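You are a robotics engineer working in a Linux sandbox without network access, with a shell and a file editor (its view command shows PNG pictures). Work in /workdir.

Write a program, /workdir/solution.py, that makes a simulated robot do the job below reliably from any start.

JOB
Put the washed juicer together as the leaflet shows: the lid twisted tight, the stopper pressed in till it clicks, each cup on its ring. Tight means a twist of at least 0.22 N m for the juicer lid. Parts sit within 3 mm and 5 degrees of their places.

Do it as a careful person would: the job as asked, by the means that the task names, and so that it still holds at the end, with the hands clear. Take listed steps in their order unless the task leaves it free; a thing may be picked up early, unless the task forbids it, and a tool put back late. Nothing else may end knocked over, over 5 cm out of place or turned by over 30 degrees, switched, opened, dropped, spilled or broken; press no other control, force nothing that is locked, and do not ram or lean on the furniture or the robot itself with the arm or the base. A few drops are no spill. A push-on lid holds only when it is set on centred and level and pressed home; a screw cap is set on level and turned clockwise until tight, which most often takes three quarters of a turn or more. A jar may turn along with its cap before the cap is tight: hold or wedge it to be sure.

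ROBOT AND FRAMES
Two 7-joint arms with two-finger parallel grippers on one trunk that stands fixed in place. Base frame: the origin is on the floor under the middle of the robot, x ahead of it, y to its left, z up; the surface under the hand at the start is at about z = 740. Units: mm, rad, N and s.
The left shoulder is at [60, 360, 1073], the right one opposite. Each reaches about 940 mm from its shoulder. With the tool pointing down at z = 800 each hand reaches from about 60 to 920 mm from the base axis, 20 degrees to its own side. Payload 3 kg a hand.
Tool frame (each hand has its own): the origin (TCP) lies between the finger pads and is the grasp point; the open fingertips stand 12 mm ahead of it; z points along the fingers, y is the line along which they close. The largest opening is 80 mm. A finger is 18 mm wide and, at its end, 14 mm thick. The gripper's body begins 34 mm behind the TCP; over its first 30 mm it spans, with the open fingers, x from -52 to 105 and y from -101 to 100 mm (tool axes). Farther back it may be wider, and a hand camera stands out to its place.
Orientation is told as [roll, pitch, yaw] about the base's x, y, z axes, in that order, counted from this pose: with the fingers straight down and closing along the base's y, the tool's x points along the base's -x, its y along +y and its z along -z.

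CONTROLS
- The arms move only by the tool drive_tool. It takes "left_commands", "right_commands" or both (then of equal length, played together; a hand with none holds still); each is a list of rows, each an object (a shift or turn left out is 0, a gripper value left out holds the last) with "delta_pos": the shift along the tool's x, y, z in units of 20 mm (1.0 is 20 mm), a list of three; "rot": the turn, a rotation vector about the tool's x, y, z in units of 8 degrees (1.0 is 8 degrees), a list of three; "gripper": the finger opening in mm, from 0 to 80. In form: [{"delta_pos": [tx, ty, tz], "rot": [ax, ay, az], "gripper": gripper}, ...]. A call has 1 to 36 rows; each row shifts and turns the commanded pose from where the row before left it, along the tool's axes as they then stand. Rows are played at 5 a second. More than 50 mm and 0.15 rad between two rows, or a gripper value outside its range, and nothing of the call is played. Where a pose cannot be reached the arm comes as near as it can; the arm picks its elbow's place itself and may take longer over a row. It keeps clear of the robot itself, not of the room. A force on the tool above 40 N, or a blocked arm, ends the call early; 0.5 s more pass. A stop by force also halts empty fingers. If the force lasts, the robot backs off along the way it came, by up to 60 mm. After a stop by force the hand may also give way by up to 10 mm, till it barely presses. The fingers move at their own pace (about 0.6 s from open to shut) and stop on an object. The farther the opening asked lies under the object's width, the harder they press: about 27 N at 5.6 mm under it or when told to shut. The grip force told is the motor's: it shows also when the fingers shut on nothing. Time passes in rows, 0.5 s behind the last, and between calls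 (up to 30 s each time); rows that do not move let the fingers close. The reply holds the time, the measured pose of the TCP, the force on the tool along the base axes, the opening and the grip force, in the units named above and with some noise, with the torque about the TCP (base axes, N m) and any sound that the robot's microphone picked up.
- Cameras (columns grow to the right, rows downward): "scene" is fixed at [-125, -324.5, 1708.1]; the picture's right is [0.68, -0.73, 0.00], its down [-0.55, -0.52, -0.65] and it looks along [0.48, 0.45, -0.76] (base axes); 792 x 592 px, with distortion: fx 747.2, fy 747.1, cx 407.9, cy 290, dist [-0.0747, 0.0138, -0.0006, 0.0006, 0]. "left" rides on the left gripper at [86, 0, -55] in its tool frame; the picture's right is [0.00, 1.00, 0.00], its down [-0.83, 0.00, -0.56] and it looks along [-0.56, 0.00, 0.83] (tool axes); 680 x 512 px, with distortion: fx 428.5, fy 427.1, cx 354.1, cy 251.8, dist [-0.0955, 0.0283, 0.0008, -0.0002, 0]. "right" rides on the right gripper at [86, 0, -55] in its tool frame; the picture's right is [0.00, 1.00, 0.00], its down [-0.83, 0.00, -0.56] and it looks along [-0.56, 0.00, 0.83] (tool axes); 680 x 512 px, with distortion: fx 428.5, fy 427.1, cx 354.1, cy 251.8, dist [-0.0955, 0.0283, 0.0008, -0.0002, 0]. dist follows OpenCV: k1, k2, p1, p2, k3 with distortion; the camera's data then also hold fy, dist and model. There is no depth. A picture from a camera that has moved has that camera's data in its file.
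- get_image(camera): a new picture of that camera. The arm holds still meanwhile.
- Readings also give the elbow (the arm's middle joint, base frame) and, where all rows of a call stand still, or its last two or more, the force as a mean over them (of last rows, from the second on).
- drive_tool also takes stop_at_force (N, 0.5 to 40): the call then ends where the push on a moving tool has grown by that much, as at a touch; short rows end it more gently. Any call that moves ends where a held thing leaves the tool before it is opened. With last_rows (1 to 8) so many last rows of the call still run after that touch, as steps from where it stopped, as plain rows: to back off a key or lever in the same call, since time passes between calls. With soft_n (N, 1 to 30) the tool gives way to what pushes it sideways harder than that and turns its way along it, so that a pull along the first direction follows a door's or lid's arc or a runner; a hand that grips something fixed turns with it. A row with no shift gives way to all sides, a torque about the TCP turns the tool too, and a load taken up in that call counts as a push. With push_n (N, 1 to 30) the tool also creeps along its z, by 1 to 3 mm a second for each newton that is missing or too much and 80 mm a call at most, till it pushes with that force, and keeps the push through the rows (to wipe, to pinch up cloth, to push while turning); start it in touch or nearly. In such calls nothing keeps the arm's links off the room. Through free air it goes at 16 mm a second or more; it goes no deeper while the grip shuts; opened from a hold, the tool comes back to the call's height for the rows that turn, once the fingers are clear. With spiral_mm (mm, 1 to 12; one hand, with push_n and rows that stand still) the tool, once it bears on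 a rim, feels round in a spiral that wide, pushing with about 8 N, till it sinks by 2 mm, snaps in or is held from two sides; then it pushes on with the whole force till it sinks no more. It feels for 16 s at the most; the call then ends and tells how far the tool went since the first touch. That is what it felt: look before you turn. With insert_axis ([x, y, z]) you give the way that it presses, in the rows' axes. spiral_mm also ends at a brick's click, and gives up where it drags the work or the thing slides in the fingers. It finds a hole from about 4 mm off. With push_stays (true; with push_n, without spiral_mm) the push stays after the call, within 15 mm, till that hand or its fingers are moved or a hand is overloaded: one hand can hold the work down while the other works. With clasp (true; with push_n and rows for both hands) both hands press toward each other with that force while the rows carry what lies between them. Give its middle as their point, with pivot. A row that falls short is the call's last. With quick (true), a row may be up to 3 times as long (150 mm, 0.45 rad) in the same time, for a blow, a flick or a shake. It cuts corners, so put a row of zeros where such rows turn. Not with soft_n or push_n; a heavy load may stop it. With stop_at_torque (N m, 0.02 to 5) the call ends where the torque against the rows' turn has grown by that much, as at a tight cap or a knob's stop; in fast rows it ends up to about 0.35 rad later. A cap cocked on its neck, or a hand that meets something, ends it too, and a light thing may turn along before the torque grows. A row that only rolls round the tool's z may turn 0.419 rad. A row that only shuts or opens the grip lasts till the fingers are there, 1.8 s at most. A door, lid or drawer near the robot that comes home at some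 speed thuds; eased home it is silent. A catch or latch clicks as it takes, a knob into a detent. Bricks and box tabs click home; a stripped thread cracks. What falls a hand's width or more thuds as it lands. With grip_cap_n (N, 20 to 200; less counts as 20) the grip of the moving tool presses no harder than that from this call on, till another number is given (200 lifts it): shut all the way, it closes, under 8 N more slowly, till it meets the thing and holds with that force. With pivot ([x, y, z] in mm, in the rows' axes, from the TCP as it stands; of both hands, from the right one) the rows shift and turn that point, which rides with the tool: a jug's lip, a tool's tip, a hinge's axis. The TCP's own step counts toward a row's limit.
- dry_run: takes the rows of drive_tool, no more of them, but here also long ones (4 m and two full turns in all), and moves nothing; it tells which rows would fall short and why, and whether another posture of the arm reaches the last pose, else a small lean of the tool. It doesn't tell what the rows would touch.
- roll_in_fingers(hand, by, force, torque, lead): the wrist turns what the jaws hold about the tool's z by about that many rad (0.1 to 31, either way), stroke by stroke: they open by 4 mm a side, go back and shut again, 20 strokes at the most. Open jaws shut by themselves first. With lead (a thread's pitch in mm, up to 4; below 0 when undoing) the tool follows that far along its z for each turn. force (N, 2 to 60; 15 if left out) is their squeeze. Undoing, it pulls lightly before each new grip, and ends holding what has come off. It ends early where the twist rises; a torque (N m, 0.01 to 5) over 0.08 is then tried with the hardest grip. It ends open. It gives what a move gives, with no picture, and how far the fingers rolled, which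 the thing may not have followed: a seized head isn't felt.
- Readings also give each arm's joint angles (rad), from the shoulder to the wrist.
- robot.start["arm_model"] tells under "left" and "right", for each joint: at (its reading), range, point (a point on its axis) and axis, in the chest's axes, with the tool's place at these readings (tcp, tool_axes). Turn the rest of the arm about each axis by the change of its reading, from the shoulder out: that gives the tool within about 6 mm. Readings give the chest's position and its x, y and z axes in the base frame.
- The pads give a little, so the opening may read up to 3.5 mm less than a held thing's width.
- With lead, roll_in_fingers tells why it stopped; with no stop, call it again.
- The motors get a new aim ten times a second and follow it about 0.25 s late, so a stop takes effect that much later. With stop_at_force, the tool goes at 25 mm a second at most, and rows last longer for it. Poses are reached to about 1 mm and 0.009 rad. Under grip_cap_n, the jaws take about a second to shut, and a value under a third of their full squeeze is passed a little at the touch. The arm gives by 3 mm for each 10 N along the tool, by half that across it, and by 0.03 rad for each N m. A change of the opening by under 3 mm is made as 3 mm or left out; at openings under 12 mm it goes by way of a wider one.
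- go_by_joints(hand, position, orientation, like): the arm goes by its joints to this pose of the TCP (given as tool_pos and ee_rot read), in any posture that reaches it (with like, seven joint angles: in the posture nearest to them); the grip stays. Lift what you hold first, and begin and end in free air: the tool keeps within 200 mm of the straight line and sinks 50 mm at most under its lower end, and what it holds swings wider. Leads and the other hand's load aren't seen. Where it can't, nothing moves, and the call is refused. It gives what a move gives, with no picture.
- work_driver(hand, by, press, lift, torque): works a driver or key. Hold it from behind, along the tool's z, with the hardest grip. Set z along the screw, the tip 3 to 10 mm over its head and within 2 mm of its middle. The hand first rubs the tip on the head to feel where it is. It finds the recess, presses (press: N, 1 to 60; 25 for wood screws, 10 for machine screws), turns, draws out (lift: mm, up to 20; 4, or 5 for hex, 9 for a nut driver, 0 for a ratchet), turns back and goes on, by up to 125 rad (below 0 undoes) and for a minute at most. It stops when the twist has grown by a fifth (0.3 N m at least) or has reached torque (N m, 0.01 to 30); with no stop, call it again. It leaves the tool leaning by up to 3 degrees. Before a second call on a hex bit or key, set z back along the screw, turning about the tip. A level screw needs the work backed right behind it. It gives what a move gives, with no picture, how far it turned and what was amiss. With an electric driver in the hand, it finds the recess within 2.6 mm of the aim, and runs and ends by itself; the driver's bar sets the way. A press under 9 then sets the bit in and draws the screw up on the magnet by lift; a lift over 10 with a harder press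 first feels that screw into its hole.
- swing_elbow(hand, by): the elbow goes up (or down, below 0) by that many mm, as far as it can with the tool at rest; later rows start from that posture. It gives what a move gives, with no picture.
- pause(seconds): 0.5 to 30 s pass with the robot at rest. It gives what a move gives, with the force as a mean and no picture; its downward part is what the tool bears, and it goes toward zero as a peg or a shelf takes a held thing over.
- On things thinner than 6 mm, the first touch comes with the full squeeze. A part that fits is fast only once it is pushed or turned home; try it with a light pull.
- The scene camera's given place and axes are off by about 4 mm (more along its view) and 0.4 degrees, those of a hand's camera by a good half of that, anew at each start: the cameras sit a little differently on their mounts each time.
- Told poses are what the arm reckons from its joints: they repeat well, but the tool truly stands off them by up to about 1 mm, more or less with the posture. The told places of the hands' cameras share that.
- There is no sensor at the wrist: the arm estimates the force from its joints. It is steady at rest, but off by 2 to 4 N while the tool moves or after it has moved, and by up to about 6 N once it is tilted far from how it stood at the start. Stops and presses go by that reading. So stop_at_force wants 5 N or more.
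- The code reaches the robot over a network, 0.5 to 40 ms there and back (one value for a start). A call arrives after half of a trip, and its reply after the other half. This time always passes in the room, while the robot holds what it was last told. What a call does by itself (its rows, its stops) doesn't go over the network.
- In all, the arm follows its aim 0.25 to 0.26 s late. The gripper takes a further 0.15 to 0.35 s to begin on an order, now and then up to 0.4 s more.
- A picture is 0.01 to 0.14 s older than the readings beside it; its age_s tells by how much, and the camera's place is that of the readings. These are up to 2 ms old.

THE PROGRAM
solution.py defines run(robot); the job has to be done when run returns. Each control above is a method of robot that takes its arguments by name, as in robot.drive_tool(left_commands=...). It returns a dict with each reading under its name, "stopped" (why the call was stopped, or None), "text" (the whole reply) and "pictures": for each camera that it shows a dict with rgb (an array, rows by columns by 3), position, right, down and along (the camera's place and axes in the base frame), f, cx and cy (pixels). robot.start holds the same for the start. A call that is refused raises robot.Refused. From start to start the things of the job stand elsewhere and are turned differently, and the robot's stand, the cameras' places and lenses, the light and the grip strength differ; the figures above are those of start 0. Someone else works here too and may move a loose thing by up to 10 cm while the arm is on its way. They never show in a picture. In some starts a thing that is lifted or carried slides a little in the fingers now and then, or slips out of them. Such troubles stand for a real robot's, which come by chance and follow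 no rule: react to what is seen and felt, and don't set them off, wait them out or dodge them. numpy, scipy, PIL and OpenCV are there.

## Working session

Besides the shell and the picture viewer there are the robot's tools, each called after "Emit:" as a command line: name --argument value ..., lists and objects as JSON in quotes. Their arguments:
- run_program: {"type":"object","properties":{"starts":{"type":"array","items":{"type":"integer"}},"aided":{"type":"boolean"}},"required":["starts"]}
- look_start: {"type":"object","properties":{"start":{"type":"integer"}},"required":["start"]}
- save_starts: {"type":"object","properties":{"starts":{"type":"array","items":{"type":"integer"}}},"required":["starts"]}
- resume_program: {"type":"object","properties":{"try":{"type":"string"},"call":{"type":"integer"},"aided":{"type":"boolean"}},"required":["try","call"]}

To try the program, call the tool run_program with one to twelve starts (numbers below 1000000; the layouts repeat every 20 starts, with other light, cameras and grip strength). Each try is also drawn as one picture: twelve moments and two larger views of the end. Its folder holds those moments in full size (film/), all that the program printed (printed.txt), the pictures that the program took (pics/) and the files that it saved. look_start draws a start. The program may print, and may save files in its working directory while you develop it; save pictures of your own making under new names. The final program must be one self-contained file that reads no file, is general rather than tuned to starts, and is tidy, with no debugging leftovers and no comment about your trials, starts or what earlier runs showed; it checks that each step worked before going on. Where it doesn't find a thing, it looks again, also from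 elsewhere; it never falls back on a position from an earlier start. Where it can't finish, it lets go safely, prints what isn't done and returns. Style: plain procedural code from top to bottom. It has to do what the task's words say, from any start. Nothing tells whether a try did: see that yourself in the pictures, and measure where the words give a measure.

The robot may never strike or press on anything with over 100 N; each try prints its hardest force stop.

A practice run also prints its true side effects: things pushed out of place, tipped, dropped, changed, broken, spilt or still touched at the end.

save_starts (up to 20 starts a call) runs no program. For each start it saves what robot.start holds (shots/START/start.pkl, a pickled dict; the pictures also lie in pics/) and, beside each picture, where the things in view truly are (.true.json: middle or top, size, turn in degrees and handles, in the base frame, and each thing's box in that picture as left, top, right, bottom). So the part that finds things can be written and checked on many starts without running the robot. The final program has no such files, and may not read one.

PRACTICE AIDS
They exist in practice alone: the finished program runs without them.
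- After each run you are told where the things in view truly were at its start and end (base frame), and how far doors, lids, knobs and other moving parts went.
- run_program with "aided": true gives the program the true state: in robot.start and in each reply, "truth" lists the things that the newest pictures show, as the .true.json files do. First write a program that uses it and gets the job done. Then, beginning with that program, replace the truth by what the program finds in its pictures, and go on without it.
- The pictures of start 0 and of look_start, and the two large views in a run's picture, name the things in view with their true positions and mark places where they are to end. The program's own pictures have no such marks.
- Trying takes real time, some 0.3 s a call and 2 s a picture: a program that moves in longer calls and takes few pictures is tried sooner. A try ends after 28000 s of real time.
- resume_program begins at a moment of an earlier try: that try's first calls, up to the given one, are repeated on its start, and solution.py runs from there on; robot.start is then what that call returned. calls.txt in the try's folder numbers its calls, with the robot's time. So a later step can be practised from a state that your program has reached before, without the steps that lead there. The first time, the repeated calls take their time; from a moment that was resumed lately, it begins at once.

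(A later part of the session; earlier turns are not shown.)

```bash
cd /workdir; cat src/c_*.py src/d_*.py
```

```text
# ---------------------------------------------------------------- pictures

LENS = frame([86, 0, -55], np.array([[0, 1, 0], [-0.8273, 0, -0.5618], [-0.5618, 0, 0.8273]]).T)
SECTORS = 8
COLOURS = ('red', 'orange', 'yellow', 'brown', 'tan', 'white', 'light', 'dark', 'plain')


def colour_maps(rgb):
    """A map with one bit for each of COLOURS, from a picture in which the lit table has the value 1."""
    hue, sat, value = cv2.split(cv2.cvtColor(rgb, cv2.COLOR_RGB2HSV))
    hue, shade = (hue + 60) % 360 - 60, min(np.median(value[:350]), 1)
    maps = dict(red=(abs(hue) < 11) & (sat > 0.3), orange=(abs(hue - 25) < 10) & (sat > 0.62),
                yellow=(abs(hue - 50) < 12) & (sat > 0.5), brown=(abs(hue - 19) < 8) & (sat > 0.28) & (value < 1.3),
                tan=(abs(hue - 31) < 7) & (abs(sat - 0.45) < 0.18), white=(sat < 0.28) & (value > 1.1 * shade),
                light=(sat < 0.25) & (value > 0.9 * shade), dark=(sat < 0.35) & (value < 0.78),
                plain=(sat < 0.2) & (value > 0.55 * shade) & (value < 1.25))
    return sum(maps[colour].astype(np.uint16) << bit for bit, colour in enumerate(COLOURS))


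def find_edges(rgb):
    """Edge points to a fraction of a pixel and, for each sector of direction, a map of the nearest one."""
    dx, dy = cv2.Sobel(rgb, cv2.CV_32F, 1, 0), cv2.Sobel(rgb, cv2.CV_32F, 0, 1)
    xx, yy, xy = (dx * dx).mean(2), (dy * dy).mean(2), (dx * dy).mean(2)
    angle = 0.5 * np.arctan2(2 * xy, xx - yy)
    size = np.sqrt((xx + yy + np.hypot(xx - yy, 2 * xy)) / 2)
    noise = max(np.median(size), 2.0)
    slopes = [(8 * size * f(angle)).astype(np.int16) for f in (np.cos, np.sin)]
    rows, cols = np.nonzero(cv2.Canny(*slopes, 8 * 1.7 * noise, 8 * 3.3 * noise, L2gradient=True))
    points, angle = np.stack([cols, rows], 1).astype(np.float32), angle[rows, cols]
    normal = np.stack([np.cos(angle), np.sin(angle)], 1)
    a, b, c = [map_coordinates(size, (points + k * normal).T[::-1], order=1, mode='nearest') for k in (-1, 0, 1)]
    points += normal * np.clip(0.5 * (a - c) / np.minimum(a - 2 * b + c, -1e-3), -0.7, 0.7)[:, None]
    nearest = np.zeros((SECTORS, *size.shape), np.uint16)
    for sector in range(SECTORS):
        chosen = np.nonzero(abs(wrap(angle - sector * np.pi / SECTORS, np.pi)) < 20 * DEG)[0]
        if len(chosen):
            others = np.ones(size.shape, np.uint8)
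            others[rows[chosen], cols[chosen]] = 0
            labels = cv2.distanceTransformWithLabels(others, cv2.DIST_L2, 5, labelType=cv2.DIST_LABEL_PIXEL)[1]
            nearest[sector] = chosen[labels - 1]
    return np.vstack([points, [[-99, -99]]]).astype(np.float32), nearest


def make_view(picture, hand, tool, opening):
    lens = np.array([[picture['f'], 0, picture['cx']], [0, picture['fy'], picture['cy']], [0, 0, 1]])
    maps = cv2.initUndistortRectifyMap(lens, np.array(picture['dist']), None, lens, picture['rgb'].shape[1::-1], cv2.CV_32F)
    rgb = cv2.GaussianBlur(cv2.remap(picture['rgb'].astype(np.float32), *maps, cv2.INTER_CUBIC, None, cv2.BORDER_REPLICATE), (0, 0), 0.8)
    points, nearest = find_edges(rgb)
    greys = state.setdefault('greys', {}).setdefault(hand, [])
    greys.append(np.median(rgb[:350], (0, 1)))
    fingers = [('finger', tool @ upright([0, side * opening / 2, 0], (1 - side) * np.pi / 2)) for side in (1, -1)]
    return dict(hand=hand, tool=tool, lens=lens, size=np.array(rgb.shape[1::-1]), points=points, nearest=nearest,
                colours=colour_maps(np.maximum(rgb, 0) / np.median(greys[:8], 0)), fingers=fingers)


def camera_of(view):
    return view['tool'] @ LENS @ mount.get(view['hand'], np.eye(4))


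def project(view, points):
    """The pixels of points in the base frame, and their depths."""
    seen = local(camera_of(view), points) @ view['lens'].T
    return seen[..., :2] / np.maximum(seen[..., 2:], 1e-3), seen[..., 2]


def in_picture(view, pixels):
    return ((pixels > 3) & (pixels < view['size'] - 4)).all(-1)


def cell(view, pixels):
    """Row and column of the pixels."""
    index = np.clip(pixels + 0.5, 0, view['size'] - 1).astype(np.intp)
    return index[..., 1], index[..., 0]


def sector_of(normals):
    return np.round(np.arctan2(normals[..., 1], normals[..., 0]) * SECTORS / np.pi).astype(np.intp) % SECTORS


def normals_of(view, points, tangents):
    along = unit(project(view, points + 0.1 * tangents)[0] - project(view, points)[0])
    return along[..., ::-1] * [-1, 1]


def in_sight(view, points, scene):
    """Which points lie in the picture with nothing of the scene, a list of (name, place), before them."""
    eye = camera_of(view)[:3, 3]
    free = in_picture(view, project(view, points)[0])
    rays, length = unit(eye - points), np.linalg.norm(eye - points, axis=1)
    for name, place in scene + view['fingers']:
        middle, reach = carry(place, SHAPES[name]['middle']), SHAPES[name]['reach']
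        closest = ((middle - points) * rays).sum(1)
        chord = np.sqrt(np.maximum(reach ** 2 - ((middle - points) ** 2).sum(1) + closest ** 2, 0))
        first, last = np.maximum(closest - chord, 1.5), np.minimum(closest + chord, length)
        hit = np.nonzero(free & (last > first))[0]
        if len(hit):
            steps = first[hit, None] + (last - first)[hit, None] * np.linspace(0, 1, 64) ** 1.3
            path = local(place, points[hit, None] + steps[..., None] * rays[hit, None])
            free[hit] = gap(name, path.astype(np.float32), True).min(1) > (1.0 if name == 'finger' else -0.3)
    return free


def edges_from(eye, name, place):
    """The edges of a thing as seen from the eye: points and tangents in the base frame."""
    eye, model = local(place, eye), SHAPES[name]
    edges = [model['edges']]
    cones = [(*s['low'], s['z'][0], *s['high'], s['z'][1], s['x']) for s in model['solids'] if 'x' in s]
    for r0, z0, r1, z1, x in cones if tilt_of(place) > FALLEN else model['flanks']:
        cosine = (r0 + (r1 - r0) / (z1 - z0) * (eye[2] - z0)) / max(np.hypot(eye[0] - x, eye[1]), 1e-6)
        for side in (1, -1) if abs(cosine) < 0.9 else ():
            out = heading(np.arctan2(eye[1], eye[0] - x) + side * np.arccos(cosine))
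            edges.append(line(r0 * out + [x, 0, z0], r1 * out + [x, 0, z1]))
    edges = np.vstack(edges)
    return carry(place, edges[:, :3]), edges[:, 3:] @ place[:3, :3].T


def paint_of(name, place):
    """The colours of a thing, each with its points in the base frame."""
    paint, skin = SHAPES[name]['paint'], SHAPES[name]['skin']
    if tilt_of(place) > FALLEN and len(paint) == 1:
        paint = [(paint[0][0], 0.93 * skin[::len(skin) // 150 + 1] + 0.07 * SHAPES[name]['middle'])]
    return [(COLOURS.index(colour), carry(place, spots)) for colour, spots in paint]


def pixel_rates(view, points, pivot):
    """How the pixels of points change with each of the six parts of a twist about the pivot."""
    moves = [0.1 * axis + 0 * points for axis in np.eye(3)] + [np.cross(1e-3 * axis, points - pivot) for axis in np.eye(3)]
    rates = np.stack([project(view, points + move)[0] - project(view, points)[0] for move in moves], -1)
    return rates / np.repeat([0.1, 1e-3], 3)


def expected(view, group, others, pivot):
    """What the view should show of a group of things: its edges and its coloured points."""
    eye = camera_of(view)[:3, 3]
    points, tangents = map(np.vstack, zip(*[edges_from(eye, *thing) for thing in group]))
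    paint = [entry for thing in group for entry in paint_of(*thing)]
    colours = np.concatenate([np.full(len(spots), colour) for colour, spots in paint])
    spots = np.vstack([spots for _, spots in paint])
    free = in_sight(view, np.vstack([points, spots]), group + others)
    edge_free, spot_free = free[:len(points)], free[len(points):]
    points, spots = points[edge_free], spots[spot_free]
    pixels, depth = project(view, points)
    normals = normals_of(view, points, tangents[edge_free])
    return dict(view=view, pixels=pixels, normals=normals, sectors=sector_of(normals), rates=pixel_rates(view, points, pivot),
                slack=np.hypot(0.8, 0.25 * view['lens'][0, 0] / depth), colours=colours[spot_free],
                spots=project(view, spots)[0], spot_rates=pixel_rates(view, spots, pivot))


def misses(model, twists):
    """For each twist: the way from each expected edge point to the nearest edge, across it and in all."""
    view = model['view']
    pixels = model['pixels'] + np.tensordot(twists, model['rates'], (1, 2))
    way = view['points'][view['nearest'][(model['sectors'], *cell(view, pixels))]] - pixels
    across = (way * model['normals']).sum(-1)
    return across, np.maximum(abs(across), np.linalg.norm(way, axis=-1) - 1.0)


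def colours_met(model, twists):
    """For each twist: how many of the expected coloured points show their colour."""
    view, pixels = model['view'], model['spots'] + np.tensordot(twists, model['spot_rates'], (1, 2))
    return (view['colours'][cell(view, pixels)] >> model['colours'] & 1).sum(1)


def freedom(shift, turn, axes=np.eye(3)):
    """Twists, as columns, that are one standard deviation of a place along and about the given axes."""
    spread = np.kron(np.eye(2), axes) * np.concatenate([shift, np.array(turn) * DEG])
    return spread[:, spread.any(0)]


def fit(views, group, others, spread, pivot=None, starts=120):
    """Moves a group of things as one body, within the spread, till its edges lie on those of the views.
    Gives the motion, the shares of its edges and colours that the views bear out, and the edges' count."""
    pivot = group[0][1][:3, 3] if pivot is None else pivot
    motion, best, size = np.eye(4), np.zeros(spread.shape[1]), spread.shape[1]
    for scatter, widths in ((1.2, (4, 3, 2, 1.5, 1, 1)), (0.25, (2, 1.5, 1, 1, 1))):
        moved = [(name, motion @ place) for name, place in group]
        models = [expected(view, moved, others, carry(motion, pivot)) for view in views]
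        models = [model for model in models if len(model['pixels']) > 5]
        count = sum(len(model['pixels']) for model in models)
        if not models:
            return dict(motion=motion, edges=0.0, colour=0.0, count=0, models=[])
        weight = min(0.5, 8 / count ** 0.5)
        tries = scatter * rng.standard_normal((starts if scatter > 1 else starts // 4, size))
        tries[0] = 0
        for width in widths:
            normal, pull = np.eye(size), -(best + tries)
            for model in models:
                rates = np.einsum('ni,nij->nj', model['normals'], model['rates']) @ spread
                across, apart = misses(model, tries @ spread.T)
                slack = width * model['slack']
                trust = weight * np.exp(-0.5 * (apart / slack) ** 2) / model['slack'] ** 2
                normal = normal + (trust @ (rates[:, :, None] * rates[:, None]).reshape(len(rates), -1)).reshape(-1, size, size)
                pull = pull + (trust * across) @ rates
            tries = tries + np.linalg.solve(normal, pull[..., None])[..., 0]
        twists = tries @ spread.T
        edges = sum(np.exp(-0.5 * (misses(m, twists)[1] / m['slack']) ** 2).sum(1) for m in models)
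        colour = sum(colours_met(m, twists) for m in models)
        k = np.argmax(weight * (edges + 0.3 * colour) - 0.5 * ((best + tries) ** 2).sum(1))
        best, motion = best + tries[k], shifted(twists[k], carry(motion, pivot)) @ motion
    spots = sum(len(model['spots']) for model in models)
    return dict(motion=motion, edges=edges[k] / count, colour=(colour[k] + 0.5) / (spots + 1), count=count,
                models=models, twist=twists[k])


# ---------------------------------------------------------------- finding things

GRID = 2.0


def scene(*without):
    """All known things but the named ones, as a list of (name, place)."""
    return [(name, place) for name, place in where.items() if name not in without]


def on_table(name, shift=3.0, turn=3.0):
    return freedom([shift, shift, 0.5], [0, 0, turn if SHAPES[name]['period'] else 0])


def open_pixels(view, blockers):
    """A map of the pixels that are not covered by the fingers or the given things."""
    covered = np.zeros(view['size'][::-1], np.uint8)
    for name, place in blockers + view['fingers']:
        skin = SHAPES[name]['skin']
        pixels, depth = project(view, carry(place, skin[skin[:, 2] > 8] if name == 'motor' else skin))
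        if (depth > 20).any():
            cv2.fillConvexPoly(covered, cv2.convexHull(pixels[depth > 20].astype(np.int32)), 1)
    return covered == 0


def layer(views, masks, xs, ys, z, slack):
    """How well the views together show an edge of each direction, and each colour, over a level plane:
    from 0 to 255."""
    grid = np.stack([*np.meshgrid(xs, ys, indexing='ij'), np.full((len(xs), len(ys)), z)], -1).reshape(-1, 3)
    total, count = np.zeros((SECTORS + len(COLOURS), len(grid)), np.float32), np.full(len(grid), 0.3, np.float32)
    for view, mask in zip(views, masks):
        pixels, depth = project(view, grid)
        seen = np.nonzero(in_picture(view, pixels) & mask[cell(view, pixels)])[0]
        pixels, reach = pixels[seen].astype(np.float32), slack * view['lens'][0, 0] / depth[seen]
        index = cell(view, pixels)
        steps = [project(view, grid[seen] + axis)[0] - pixels for axis in np.eye(3)[:2]]
        for sector in range(SECTORS):
            along = steps[0] * np.cos(sector * np.pi / SECTORS) + steps[1] * np.sin(sector * np.pi / SECTORS)
            way = view['points'][view['nearest'][(sector_of(along[:, ::-1] * [-1, 1]), *index)]] - pixels
            total[sector, seen] += np.exp(-0.5 * np.minimum((way ** 2).sum(1) / reach ** 2, 50))
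        total[SECTORS:, seen] += view['colours'][index] >> np.arange(len(COLOURS))[:, None] & 1
        count[seen] += 1
    return np.round(255 * total / count).astype(np.uint8).reshape(-1, len(xs), len(ys))


def guesses(views, name, low, high, blockers, slack=1.5, number=5):
    """The likeliest places of a thing that stands on the table between the corners low and high."""
    model, margin = SHAPES[name], int(SHAPES[name]['radius'] / GRID) + 16
    xs, ys = [np.arange(low[i] - margin * GRID, high[i] + margin * GRID, GRID) for i in (0, 1)]
    masks = [open_pixels(view, blockers) for view in views]
    marks = model['marks'][::len(model['marks']) // 90 + 1]
    paint = [(SECTORS + COLOURS.index(colour), spots[::len(spots) // 15 + 1]) for colour, spots in model['paint']]
    heights = {round(z) for points in [marks] + [spots for _, spots in paint] for z in points[:, 2]}
    strips = np.array_split(xs, len(xs) // 80 + 1)
    layers = {z: np.hstack([layer(views, masks, strip, ys, TABLE + z, slack) for strip in strips]) for z in heights}

    def mean(kinds, points):
        cells = np.round(points[:, :2] / GRID).astype(int) + margin
        total = np.zeros((len(xs) - 2 * margin, len(ys) - 2 * margin), np.uint16)
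        for kind, (i, j), z in zip(kinds, cells, points[:, 2]):
            total += layers[round(z)][kind, i:i + len(total), j:j + total.shape[1]]
        return total / (255 * len(points))

    yaws = np.arange(0, model['period'] or 1e-3, min(2.5 * slack / model['radius'], 0.2))
    score, best_yaw = 0.0, 0.0
    for yaw in yaws:
        turn = upright([0, 0, 0], yaw)
        kinds = sector_of(carry(turn, marks[:, 3:]))
        value = mean(kinds, carry(turn, marks[:, :3]))
        for kind, spots in paint:
            value = value * (0.25 + mean([kind] * len(spots), carry(turn, spots)))
        score, best_yaw = np.maximum(score, value), np.where(value > score, yaw, best_yaw)
    grid = np.stack(np.meshgrid(xs[margin:-margin], ys[margin:-margin], [TABLE], indexing='ij'), -1)[:, :, 0]
    for other, place in scene(name):
        if place[2, 3] < TABLE + 3:
            score[gap(other, local(place, grid + 3 * UP)) < 3] = 0
            score[np.linalg.norm(grid - place[:3, 3], axis=-1) < 25] = 0
    found = []
    for _ in range(number):
        k = np.unravel_index(score.argmax(), score.shape)
        found.append(upright(grid[k], best_yaw[k]))
        score[np.linalg.norm(grid - grid[k], axis=-1) < 8] = 0
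    return found


def merit(result):
    return result['edges'] * (0.3 + 0.7 * result['colour']) * result['count'] / (result['count'] + 10)


def search(views, name, low, high, slack=1.5):
    """The best place for a thing on the table, and how well the views bear it out."""
    blockers = [thing for thing in scene(name) if thing[0] in ('motor', 'leaflet')]
    best = (0.0, None)
    for place in guesses(views, name, low, high, blockers, slack):
        near = [view for view in views if in_picture(view, project(view, carry(place, SHAPES[name]['skin']))[0]).any()]
        result = fit(near, [(name, place)], scene(name), on_table(name, 2 * slack, 2.0), starts=40)
        if merit(result) > best[0]:
            best = (merit(result), result['motion'] @ place)
    return best


def leeway(name, place, shift, turn):
    """How far the place of a thing that stands or lies somewhere may be off."""
    return on_table(name, shift, turn) if tilt_of(place) < 2 * DEG else freedom([shift, shift, 1.0], [2, 2, turn])


def odd_spots(views, name, low, high, number=4):
    """Points on the table at which the views show edges and the colour of a thing, and no known thing stands."""
    model = SHAPES[name]
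    xs, ys = [np.arange(low[i], high[i], 4.0) for i in (0, 1)]
    shown = layer(views, [open_pixels(view, scene(name)) for view in views], xs, ys, TABLE + 0.7 * model['radius'], 3.0) / 255
    edges, colour = [cv2.GaussianBlur(part, (0, 0), model['reach'] / 8)
                     for part in (shown[:SECTORS].mean(0), shown[SECTORS + COLOURS.index(model['paint'][-1][0])])]
    score, grid = edges * (0.1 + colour), np.stack(np.meshgrid(xs, ys, [TABLE], indexing='ij'), -1)[:, :, 0]
    spots = []
    while len(spots) < number and score.max() > 0:
        spots.append(grid[np.unravel_index(score.argmax(), score.shape)])
        score[np.linalg.norm(grid - spots[-1], axis=-1) < 0.7 * model['reach']] = 0
    return spots


def search_fallen(views, name, spots):
    """The best place for a thing that has fallen near one of the spots, on to the table or on to the
    plate of the motor, and how well the views bear it out."""
    model, found = SHAPES[name], [(0.0, None)]
    for spot in spots:
        on_plate = gap('motor', local(where['motor'], spot + 3 * UP)) < 0
        spot = spot + 6 * UP * on_plate
        near = [view for view in views if in_picture(view, project(view, spot + 10 * UP)[0])][:5]
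        for rest in model['rests'] + [(0, 0)] * int(on_plate):
            lying = laid_down(name, Rotation.from_rotvec(np.array([*rest, 0]) * DEG).as_matrix())
            turns = model['period'] or rest[1] % 180
            spread, trials = freedom([model['reach'] / 4] * 2 + [1.0], [0, 0, 8 * bool(turns)]), []
            for yaw in np.arange(0, 360 if turns else 1, 20) * DEG:
                place = upright(spot, yaw) @ lying
                result = fit(near, [(name, place)], scene(name), spread, spot, starts=48)
                trials.append((merit(result), result['motion'] @ place))
            for _, place in sorted(trials, key=lambda trial: -trial[0])[:2]:
                result = fit(near, [(name, place)], scene(name), leeway(name, place, 3, 4), carry(place, model['middle']))
                found.append((merit(result), result['motion'] @ place))
    return max(found, key=lambda entry: entry[0])


def sighting(view, name, place):
    """How far a view shows a thing off its place, as x, y, z and yaw; the weight of that; and how it
    changes with a twist of the camera. None if the thing does not show well."""
    spread = freedom([2.5, 2.5, 2.5 if name == 'pads' else 1.5], [0, 0, bool(SHAPES[name]['period'])])
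    result = fit([dict(view, fingers=[]) if name == 'pads' else view], [(name, place)], scene(name), spread, starts=40)
    if result['edges'] < 0.4 or result['count'] < 0.3 * len(SHAPES[name]['marks']):
        return None
    model, camera, parts = result['models'][0], camera_of(view), [0, 1, 2, 5]
    apart = misses(model, result['twist'][None])[1][0]
    rates = np.einsum('ni,nij->nj', model['normals'], model['rates'])[:, parts]
    known = (rates.T * np.exp(-0.5 * (apart / model['slack']) ** 2) / model['slack'] ** 2) @ rates * 0.3
    spread = np.linalg.inv(known + np.diag([1e-3, 1e-3, 1e-3, 1.0])) + np.diag([0.3, 0.3, 0.5, 0.003]) ** 2
    effect = -np.kron(np.eye(2), camera[:3, :3])
    effect[:3, 3:] = -np.cross(camera[:3, :3].T, place[:3, 3] - camera[:3, 3]).T
    seen = np.append((result['motion'] @ place - place)[:3, 3], yaw_of(result['motion']))
    return seen, np.linalg.inv(spread), effect[parts]


def calibrate(views, names):
    """Adjusts the mounts of the cameras and the places of the things till all views agree, and show
    the pads of the open fingers where they are."""
    size = 12 + 3 * len(names)
    normal = np.diag(np.concatenate([np.tile([2.0] * 3 + [0.005] * 3, 2), np.tile([5, 5, 0.1], len(names))]) ** -2.0)
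    so_far = [mount.setdefault(hand, np.eye(4)) for hand in HANDS]
    pull = np.zeros(size)
    pull[:12] = -np.diag(normal)[:12] * np.ravel([[m[:3, 3], Rotation.from_matrix(m[:3, :3]).as_rotvec()] for m in so_far])
    rows = []
    for view in views:
        for n, name in enumerate([*names, 'pads']):
            found = sighting(view, name, where.get(name, view['tool']))
            if found:
                effect = np.zeros((4, size + 3))
                effect[:, 6 * HANDS.index(view['hand']) + np.arange(6)] = found[2]
                effect[[0, 1, 3], 12 + 3 * n + np.arange(3)] = 1
                rows.append((effect[:, :size], found[1], found[0]))
    step = np.zeros(size)
    for tolerance in (1e4, 30, 10, 10):
        trust = [1 / (1 + (seen - a @ step) @ w @ (seen - a @ step) / tolerance) for a, w, seen in rows]
        step = np.linalg.solve(normal + sum(t * a.T @ w @ a for t, (a, w, _) in zip(trust, rows)),
                               pull + sum(t * a.T @ w @ seen for t, (a, w, seen) in zip(trust, rows)))
    for hand, twist in zip(HANDS, step[:12].reshape(2, 6)):
        mount[hand] = mount[hand] @ shifted(twist, np.zeros(3))
    for name, (x, y, yaw) in zip(names, step[12:].reshape(-1, 3)):
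        where[name] = upright([*where[name][:2, 3] + [x, y], TABLE], yaw_of(where[name]) + yaw)
```

```bash
cd /workdir/dev; cat ed.py; cat wrap.py; cat drill.py; cat build.py
```

```text
def sub(f,a,b):
    import glob
    f=glob.glob('/workdir/src/%s_*.py'%f[0])[0]
    s=open(f).read(); assert s.count(a)==1,(f,a,s.count(a)); open(f,'w').write(s.replace(a,b))
def func(f,name,new):
    import glob,re
    f=glob.glob('/workdir/src/%s_*.py'%f[0])[0]
    s=open(f).read(); m=re.search(r'^def %s\(.*?(?=^\S|\Z)'%name,s.replace('\ndef %s('%name,'\ndef %s('%name),re.S|re.M)
    i=s.index('def %s('%name) if s.startswith('def %s('%name) else s.index('\ndef %s('%name)+1
    m=re.search(r'\n\n\n|\n*\Z',s[i:]); j=i+m.start()
    open(f,'w').write(s[:i]+new.strip('\n')+s[j:])


# ================= development wrapper
import pickle as _pk, copy as _cp, time as _tm, traceback as _tb
_FULL={'motor':'juicer motor','leaflet':'juicer leaflet','block':'stopper block','hopper':'feed hopper','bowl':'juicer bowl','seal':'shaft seal','gate':'pulp gate','stopper':'spout stopper','auger':'juicer auger','cage':'sweeper cage','strainer':'juice strainer','lid':'juicer lid','pulp cup':'pulp cup','pusher':'food pusher','juice cup':'juice cup'}
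_D=dict(T={},n=0,looks=[],log=open('log.txt','w'),snaps={})
def _L(*a): print('%4d %6.1f'%(_D['n'],state['readings'].get('time',0)),*a,file=_D['log'],flush=True)
def _snap(): return _cp.deepcopy(dict(where=where,held=held,mount=mount,state={k:v for k,v in state.items() if k not in('robot','readings')}))
def _act(control,**k):
    _D['n']+=1
    r=_act0(control,**k)
    for t in r.get('truth') or []: _D['T'][t['name']]=dict(t,n=_D['n'])
    if control=='get_image':
        h=k['camera']; p=r['pictures'][h]
        _D['looks'].append(dict(n=_D['n'],hand=h,pose=pose_of(h),opening=reading(h,'grip_width'),pic={a:b for a,b in p.items() if a!='rgb'},truth=r.get('truth'),other=pose_of(OTHER[h]),**_snap()))
    else:
        ex=' | '.join(l for l in r['text'].split('\n') if not l.startswith(('time','left_','right_','chest','left joints','right joints','truth')))
        for h in HANDS:
            if h+'_commands' in k or k.get('hand')==h:
                p=pose_of(h); _L('     .',h[0],len(k.get(h+'_commands',[])),p[:3].round(1).tolist(),(p[3:]/DEG).round(1).tolist(),'F',r[h+'_ft_force'],'Tz',r[h+'_wrist_torque'][2],'w',r[h+'_grip_width'],r[h+'_finger_force'],'el',round(np.linalg.norm(r[h+'_elbow']-posture(h,p)[2])),ex[:150])
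    return r
_act0=act; act=_act
def in_reach(hand,poses):
    _D['n']+=1; rows=[row for row in rows_through(hand, poses, 150, 0.5) if row]; t=state['robot'].dry_run(**{hand+'_commands':rows[:36]})['text']
    if 'fall short' in t: _L('   dry run refused',hand,poses[-1].round(1).tolist(),t[:200].replace('\n',' '))
    return 'fall short' not in t
def _true(name,place):
    t=_D['T'].get(_FULL.get(name))
    if not t or place is None: return ''
    c=carry(place,np.array([-2.7,-3.3,0] if name=='bowl' else [0,0,0.])+SHAPES[name]['height']/2*UP); per=SHAPES[name]['period']
    return 'ERR %s yaw %.1f truetilt %s age %d'%((c-t['centre']).round(1).tolist(),wrap(yaw_of(place)-t['yaw']*DEG,per)/DEG if per else 0,t['tilt'],_D['n']-t['n'])
_best_fit0=best_fit
def best_fit(view,name,place,spreads,pivot=None):
    r=_best_fit0(view,name,place,spreads,pivot)
    _L('   fit',name,'q %.2f'%r[0],'moved',(r[1]-place)[:3,3].round(1).tolist(),'yaw %.1f'%(wrap(yaw_of(r[1])-yaw_of(place))/DEG),'tilt %.1f'%(tilt_of(r[1])/DEG),_true(name,r[1]))
    return r
_search0=search
def search(views,name,*a):
    r=_search0(views,name,*a); _L('   search',name,'q %.2f'%r[0],None if r[1] is None else r[1][:2,3].round(1).tolist(),_true(name,r[1])); return r
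_search_fallen0=search_fallen
def search_fallen(views,name,spots):
    t=_tm.process_time(); r=_search_fallen0(views,name,spots); _L('   fallen',name,'q %.2f'%r[0],None if r[1] is None else 'tilt %.0f'%(tilt_of(r[1])/DEG),_true(name,r[1]),'spots',[s[:2].round().tolist() for s in spots],'cpu %.0f'%(_tm.process_time()-t)); return r
def _trace(fn):
    f=globals()[fn]
    def g(*a,**k):
        _L(fn,*[x for x in a if isinstance(x,(str,tuple))])
        try: return f(*a,**k)
        except Trouble as e:
            if not hasattr(e,'told'):
                e.told=1; _L('!!!',fn,e); _D.setdefault('msgs',[]).append(str(e))
                if 'to be seen' in str(e) and _D['msgs'].count(str(e))>1: print('Trouble twice:',e); raise SystemExit
            raise
    g.__name__=fn; globals()[fn]=g
for _f in _TRACE: _trace(_f)
_persist0=persist
def _save(): _pk.dump(dict(looks=_D['looks'],snaps=_D['snaps']),open('dbg.pkl','wb'))
def persist(step,*a):
    tag=' '.join([step.__name__,*a])
    if _D.get('skip'):
        if tag!=_D['skip']: return True
        _D['skip']=None; s=_RESUME_STATE; where.update(s['where']); held.update(s['held']); mount.update(s['mount']); state.update(s['state']); state.setdefault('blocked',[])
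        if 'left_tool_pos' not in state['readings']: act('pause',seconds=0.5)
    if tag==_STOP: raise SystemExit
    _D['snaps'][tag]=dict(_snap(),n=_D['n']); _L('=====',tag,'cpu %.0f'%_tm.process_time())
    r=_persist0(step,*a); _save(); return r
_run0=run
def run(robot):
    _D['skip']=_RESUME; _D['n']=_RESUME_STATE['n'] if _RESUME else 0
    try: _run0(robot)
    except SystemExit: print('stopped at',_STOP)
    except Exception: print(_tb.format_exc()[-900:])
    finally: _save()
    print('calls',_D['n'],'looks',len(_D['looks']),'cpu %.0f'%_tm.process_time())

# ================= practice: let parts drop on purpose in the course of the job
_take1=take
def take(name,key,pose):
    _take1(name,key,pose); hand=key[0]
    if 'todo' not in _D:
        x=int(abs(state['robot'].start['right_tool_pos'][0])*10); _D['R']=np.random.default_rng(x+_SEED)
        _D['todo']=[str(n) for n in _D['R'].choice(_DRILL,_COUNT,replace=False)]; print('drops',_D['todo'])
    if name in _D['todo']:
        _D['todo'].remove(name); R=_D['R']; p=pose_of(hand); goal=moved(p,[0,0,R.uniform(50,130)])
        goal[4]+=R.uniform(15,35)*DEG*(-1 if p[4]>0.3 else 1); goal[:2]+=unit(where['motor'][:2,3]-p[:2])*R.uniform(0,30)
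        try: travel(hand,goal)
        except Trouble:
            if hand not in held: raise
        act('drive_tool',**{hand+'_commands':[{'gripper':min(reading(hand,'grip_width')+25,80)},{},{},{}]})
        _L('!!! DROPPED',name); check_hold(hand)
"""build.py [final] | [stop=TAG] [resume=RUN:TAG]"""
import sys,glob,pickle
src=''.join(open(f).read() for f in sorted(glob.glob('/workdir/src/[a-z]_*.py')))
o=dict(a.split('=',1) for a in sys.argv[1:] if '=' in a)
if 'final' not in sys.argv:
    src+="\n_TRACE=[f for f in 'take set_aside move_on_table line_up lower turn_in_auger twist reach_for let_go press_seal check_seated touch_top recover find travel stand_up'.split() if f in globals()]\n_STOP=%r\n"%o.get('stop')
    if 'resume' in o:
        run,tag=o['resume'].split(':'); d=glob.glob('/workdir/runs/%s*'%run)[0]; s=pickle.load(open(d+'/dbg.pkl','rb'))['snaps'][tag]
        src+='import pickle\n_RESUME=%r\n_RESUME_STATE=pickle.loads(%r)\n'%(tag,pickle.dumps(s)); print('resume',d,'call',s['n'])
    else: src+='_RESUME=None\n'
    src+=open('/workdir/dev/wrap.py').read()
    if 'drill' in o: src+='_DRILL=%r\n_SEED=%d\n_COUNT=%d\n'%(o['drill'].split(','),int(o.get('seed',0)),int(o.get('count',1)))+open('/workdir/dev/drill.py').read()
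open('/workdir/solution.py','w').write(src.rstrip()+'\n'); compile(src,'s','exec'); print(len(src.split('\n')),'lines')
```

```bash
cd /workdir; cat solution.py | head -80; cat dev/fake.py; cat dev/fake2.py
```

```text
"""Puts the slow juicer together in the order of its leaflet.

Lengths are in mm and angles in rad. The place of a thing is a 4 x 4 matrix with its origin in the
middle of the thing's foot. The pose of a hand is [x, y, z, roll, pitch, yaw], as the robot reads it.
"""
import cv2
import numpy as np
from scipy.ndimage import map_coordinates
from scipy.spatial.transform import Rotation

TABLE = 740.0
HANDS = ('left', 'right')
UP = np.array([0.0, 0.0, 1.0])
DEG = np.pi / 180
FALLEN = 30 * DEG
TOOL_DOWN = np.diag([-1.0, 1.0, -1.0])

where = {}      # name: place in the base frame, for each thing that is not in a hand
held = {}       # hand: (name, place in the tool frame)
mount = {}      # camera: correction of its place
state = {}      # the robot, its last readings, the work area and the parts on the motor so far
rng = np.random.default_rng(0)


class Trouble(Exception):
    """A step did not work out."""


# ---------------------------------------------------------------- geometry

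def unit(v):
    return v / np.maximum(np.linalg.norm(v, axis=-1, keepdims=True), 1e-9)


def heading(angle):
    return np.array([np.cos(angle), np.sin(angle), 0.0])


def wrap(angle, period=2 * np.pi):
    return (angle + period / 2) % period - period / 2


def frame(position, rotation=np.eye(3)):
    place = np.eye(4)
    place[:3, :3], place[:3, 3] = rotation, position
    return place


def upright(position, yaw=0.0):
    return frame(position, Rotation.from_rotvec(yaw * UP).as_matrix())


def yaw_of(place):
    return np.arctan2(place[1, 0], place[0, 0])


def tilt_of(place):
    return np.arccos(np.clip(place[2, 2], -1, 1))


def carry(place, points):
    return points @ place[:3, :3].T + place[:3, 3]


def local(place, points):
    return (points - place[:3, 3]) @ place[:3, :3]


def shifted(twist, pivot):
    """The motion that turns by twist[3:] about the pivot and shifts by twist[:3]."""
    turn = Rotation.from_rotvec(twist[3:]).as_matrix()
    return frame(pivot - turn @ pivot + twist[:3], turn)


def tool_axes(poses):
    return Rotation.from_euler('xyz', np.asarray(poses)[..., 3:]).as_matrix() @ TOOL_DOWN


def tool_frame(pose):
    return frame(pose[:3], tool_axes(pose))
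"""runs the real flow on a kinematic stand-in with perfect vision; python fake.py layouts"""
import vt,sys,time,traceback
from vt import *
exec(''.join(open(f).read() for f in sorted(glob.glob('/workdir/src/[e-z]_*.py'))), vars(vt))
from vt import *
G=vars(vt)
class Fake:
    class Refused(Exception): pass
    def __init__(s):
        s.T={h:tool_frame(PARKED[h]) for h in HANDS}; s.w={h:80. for h in HANDS}; s.n=0; s.rows=0; s.start=s.reply(); s.turned=0
    def reply(s,stopped=None,text=''):
        r=dict(stopped=stopped,text=text)
        for h in HANDS:
            p=pose_from(h,s.T[h]); r.update({h+'_tool_pos':list(p[:3]),h+'_ee_rot':list(p[3:]),h+'_grip_width':s.w[h],h+'_finger_force':20,h+'_elbow':posture(h,p)[2],h+'_ft_force':[0,0,0],h+'_wrist_torque':[0,0,1.0 if getattr(s,'turned',0)>184*DEG else 0]})
        return r
    def pause(s,**k): return s.reply()
    def swing_elbow(s,**k): return s.reply()
    def dry_run(s,**k): return dict(text='')
    def drive_tool(s,**k):
        s.n+=1
        for h in HANDS:
            for row in k.get(h+'_commands',[]):
                s.rows+=1
                s.T[h]=s.T[h]@frame(20*np.array(row.get('delta_pos',[0,0,0.])),Rotation.from_rotvec(8*DEG*np.array(row.get('rot',[0,0,0.]))).as_matrix())
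                if 'gripper' in row: s.w[h]=max(row['gripper'],OUT.get('width',0) if row['gripper']<33 and OUT.get('taking') else 0)
                if 'stop_at_torque' in k:
                    s.turned+=8*DEG*row['rot'][2]
                    if s.turned>184*DEG: return s.reply('torque')
        return s.reply(text='heard: snap')
OUT={}
def patch(name,f): old=G[name]; G[name]=f; return old
patch('look',lambda h:dict(tool=tool_frame(pose_of(h)),hand=h))
patch('best_fit',lambda v,n,p,s,pv=None:(0.9,p.copy()))
_take=patch('take',None)
def take(name,key,pose):
    OUT.update(taking=True,width=key[1][1]-1)
    takes=options('take',name,where[name],scene(name),OUT.get('spare',False))
    LOG.append('%s:%s%d'%(name[:3],key[0][0],takes[key][0] if key in takes else -1))
    try: _take(name,key,pose)
    finally: OUT['taking']=False
G['take']=take
_mot=patch('move_on_table',None)
def mot(name):
    OUT['spare']=True; LOG.append('RELAY(')
    try: _mot(name)
    finally: OUT['spare']=False
    LOG.append('->%s)'%where[name][:2,3].round().astype(int).tolist() if name in where else '?)')
G['move_on_table']=mot
_feel=patch('feel',None)
def feel(hand,pose,step=5.0,force=6.0):
    left=_feel(hand,pose,step,force)
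    if hand in held:
        name,inside=held[hand]; P=state['robot'].T[hand]@inside; low=carry(P,SHAPES[name]['skin'])[:,2].min()
        floor=resting(name)[2,3] if np.linalg.norm((P-seat(name))[:2,3])<5 else TABLE
        if low<floor: state['robot'].T[hand][2,3]+=floor-low; act('pause'); return floor-low
    return left
G['feel']=feel
_tt=patch('touch_top',None)
def tt(*a): _tt(*a); return 0
G['touch_top']=tt
_stroke=patch('stroke_of',None)
def stroke(h):
    r=_stroke(h); OUT['stroke '+h]='%s%d/%d'%(h[0],r[0],(r[1][5]-r[2][5])/DEG) if r[0]<np.inf else h[0]+'-'; return r
G['stroke_of']=stroke
def setup(s):
    m,w=pickle.load(open('/workdir/data/%d/cal.pkl'%s,'rb')); where.clear(); where.update(w); held.clear()
    T=truths(pickle.load(open('/workdir/data/%d/truth.pkl'%s,'rb')))
    for n in T:
        if n not in where or np.linalg.norm((where[n]-T[n])[:2,3])>30 and n!='leaflet': where[n]=T[n]
    note_area()
LOG=[]
G['print']=lambda *a:LOG.append('[%s]'%' '.join(map(str,a)))
if __name__=='__main__':
  for s in map(int,sys.argv[1:]):
    LOG.clear(); t=time.time(); G['survey']=lambda:setup(s); r=Fake()
    try: run(r)
    except Exception: LOG.append(traceback.format_exc()[-700:])
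    print(s,' '.join(LOG),OUT.get('stroke left'),OUT.get('stroke right'),'rows',r.rows,'%.0fs'%(time.time()-t),flush=True)
"""fallen parts on the stand-in: python fake2.py part[,part] first count [v]"""
from fake import *
import fake
def rest_of(name,P):
    z=P[2,:3]; best=None
    for rest in [(0,0)]+SHAPES[name]['rests']+[(0,180)]*(name=='gate'):
        R=Rotation.from_rotvec(np.array([*rest,0])*DEG).as_matrix(); per=SHAPES[name]['period']
        for spin in ([np.arctan2(z[1],z[0])-np.arctan2(R[2,1],R[2,0])] if not per else np.arange(0,2*np.pi,per)):
            zz=(R@upright([0,0,0],-spin)[:3,:3])[2]
            if best is None or zz@z>best[0]: best=(zz@z,zz)
    a,b=P[:3,:3]@best[1],UP; ax=np.cross(a,b); R=Rotation.from_rotvec(unit(ax)*np.arccos(np.clip(a@b,-1,1))).as_matrix()@P[:3,:3]
    return frame([*carry(P,SHAPES[name]['middle'])[:2],TABLE])@laid_down(name,R)
_lose=patch('lose',None)
def lose(name): OUT['P']=where[name].copy(); _lose(name)
G['lose']=lose
def find(name): where[name]=rest_of(name,OUT['P']); del state['lost'][name]; LOG.append('t%d'%round(tilt_of(where[name])/DEG))
G['find']=find
def take(name,key,pose):
    OUT.update(taking=True,width=key[1][1]-1); LOG.append('%s %s z%d p%d'%(name[:3],key[0][0],key[1][0],key[2]))
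    try: fake._take(name,key,pose)
    finally: OUT['taking']=False
G['take']=take; G['move_on_table']=fake._mot
_ps=patch('plan_to_shove',None)
def ps(name):
    h,a,b=_ps(name); LOG.append('SHOVE %s p%d'%(h[0],a[4]/DEG)); where[name]=frame((b-a)[:3]*0.85)@where[name]; return h,a,b
G['plan_to_shove']=ps
def scenario(name,seed):
    R=np.random.default_rng(seed); s=20+seed%20; r=Fake()
    state.update(robot=r, readings=r.start, area=(470,-470,900), built=['motor'], failed=[], blocked=[], lost={}, snapped=False); setup(s)
    for other in list(SEATS)[:list(SEATS).index(name)]: where[other]=seat(other); state['built'].append(other)
    rests=SHAPES[name]['rests']+[(0,180)]*(name=='gate'); old=where.pop(name)
    for _ in range(200):
        rest=rests[0 if R.random()<0.6 else R.integers(len(rests))]
        spot=old[:3,3]+max(R.uniform(-0.6,0.8),0)*(where['motor']-old)[:3,3]+[*R.normal(0,40,2),0]; spot[2]=TABLE
        P=upright(spot,R.uniform(0,7))@laid_down(name,Rotation.from_rotvec(np.array([*rest,0])*DEG).as_matrix())
        sk=carry(P,SHAPES[name]['skin'])
        if min(gap(o,local(Q,sk)).min() for o,Q in scene())>1 and spot[0]>state['table'][:,0].min()-20: break
    where[name]=P; return s,rest,spot
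if __name__=='__main__':
  for name in sys.argv[1].split(','):
    ok=0; n=int(sys.argv[3]); takes=0; t=time.time()
    for seed in range(int(sys.argv[2]),int(sys.argv[2])+n):
        LOG.clear(); s,rest,spot=scenario(name,seed)
        try: good=persist(put_on,name)
        except Exception: LOG.append(traceback.format_exc()[-700:]); good=False
        ok+=good; takes+=sum(' z' in l for l in LOG)*good
        if not good or len(sys.argv)>4:
            msgs=[]; [msgs.append(l) for l in LOG if l not in msgs or not l.startswith('[')]
            print(' ',name,seed,rest,spot[:2].round().tolist(),', '.join(msgs)[:260])
    print(name,'ok %d/%d'%(ok,n),'takes %.1f'%(takes/max(ok,1)),'%.0fs'%(time.time()-t),flush=True)
```

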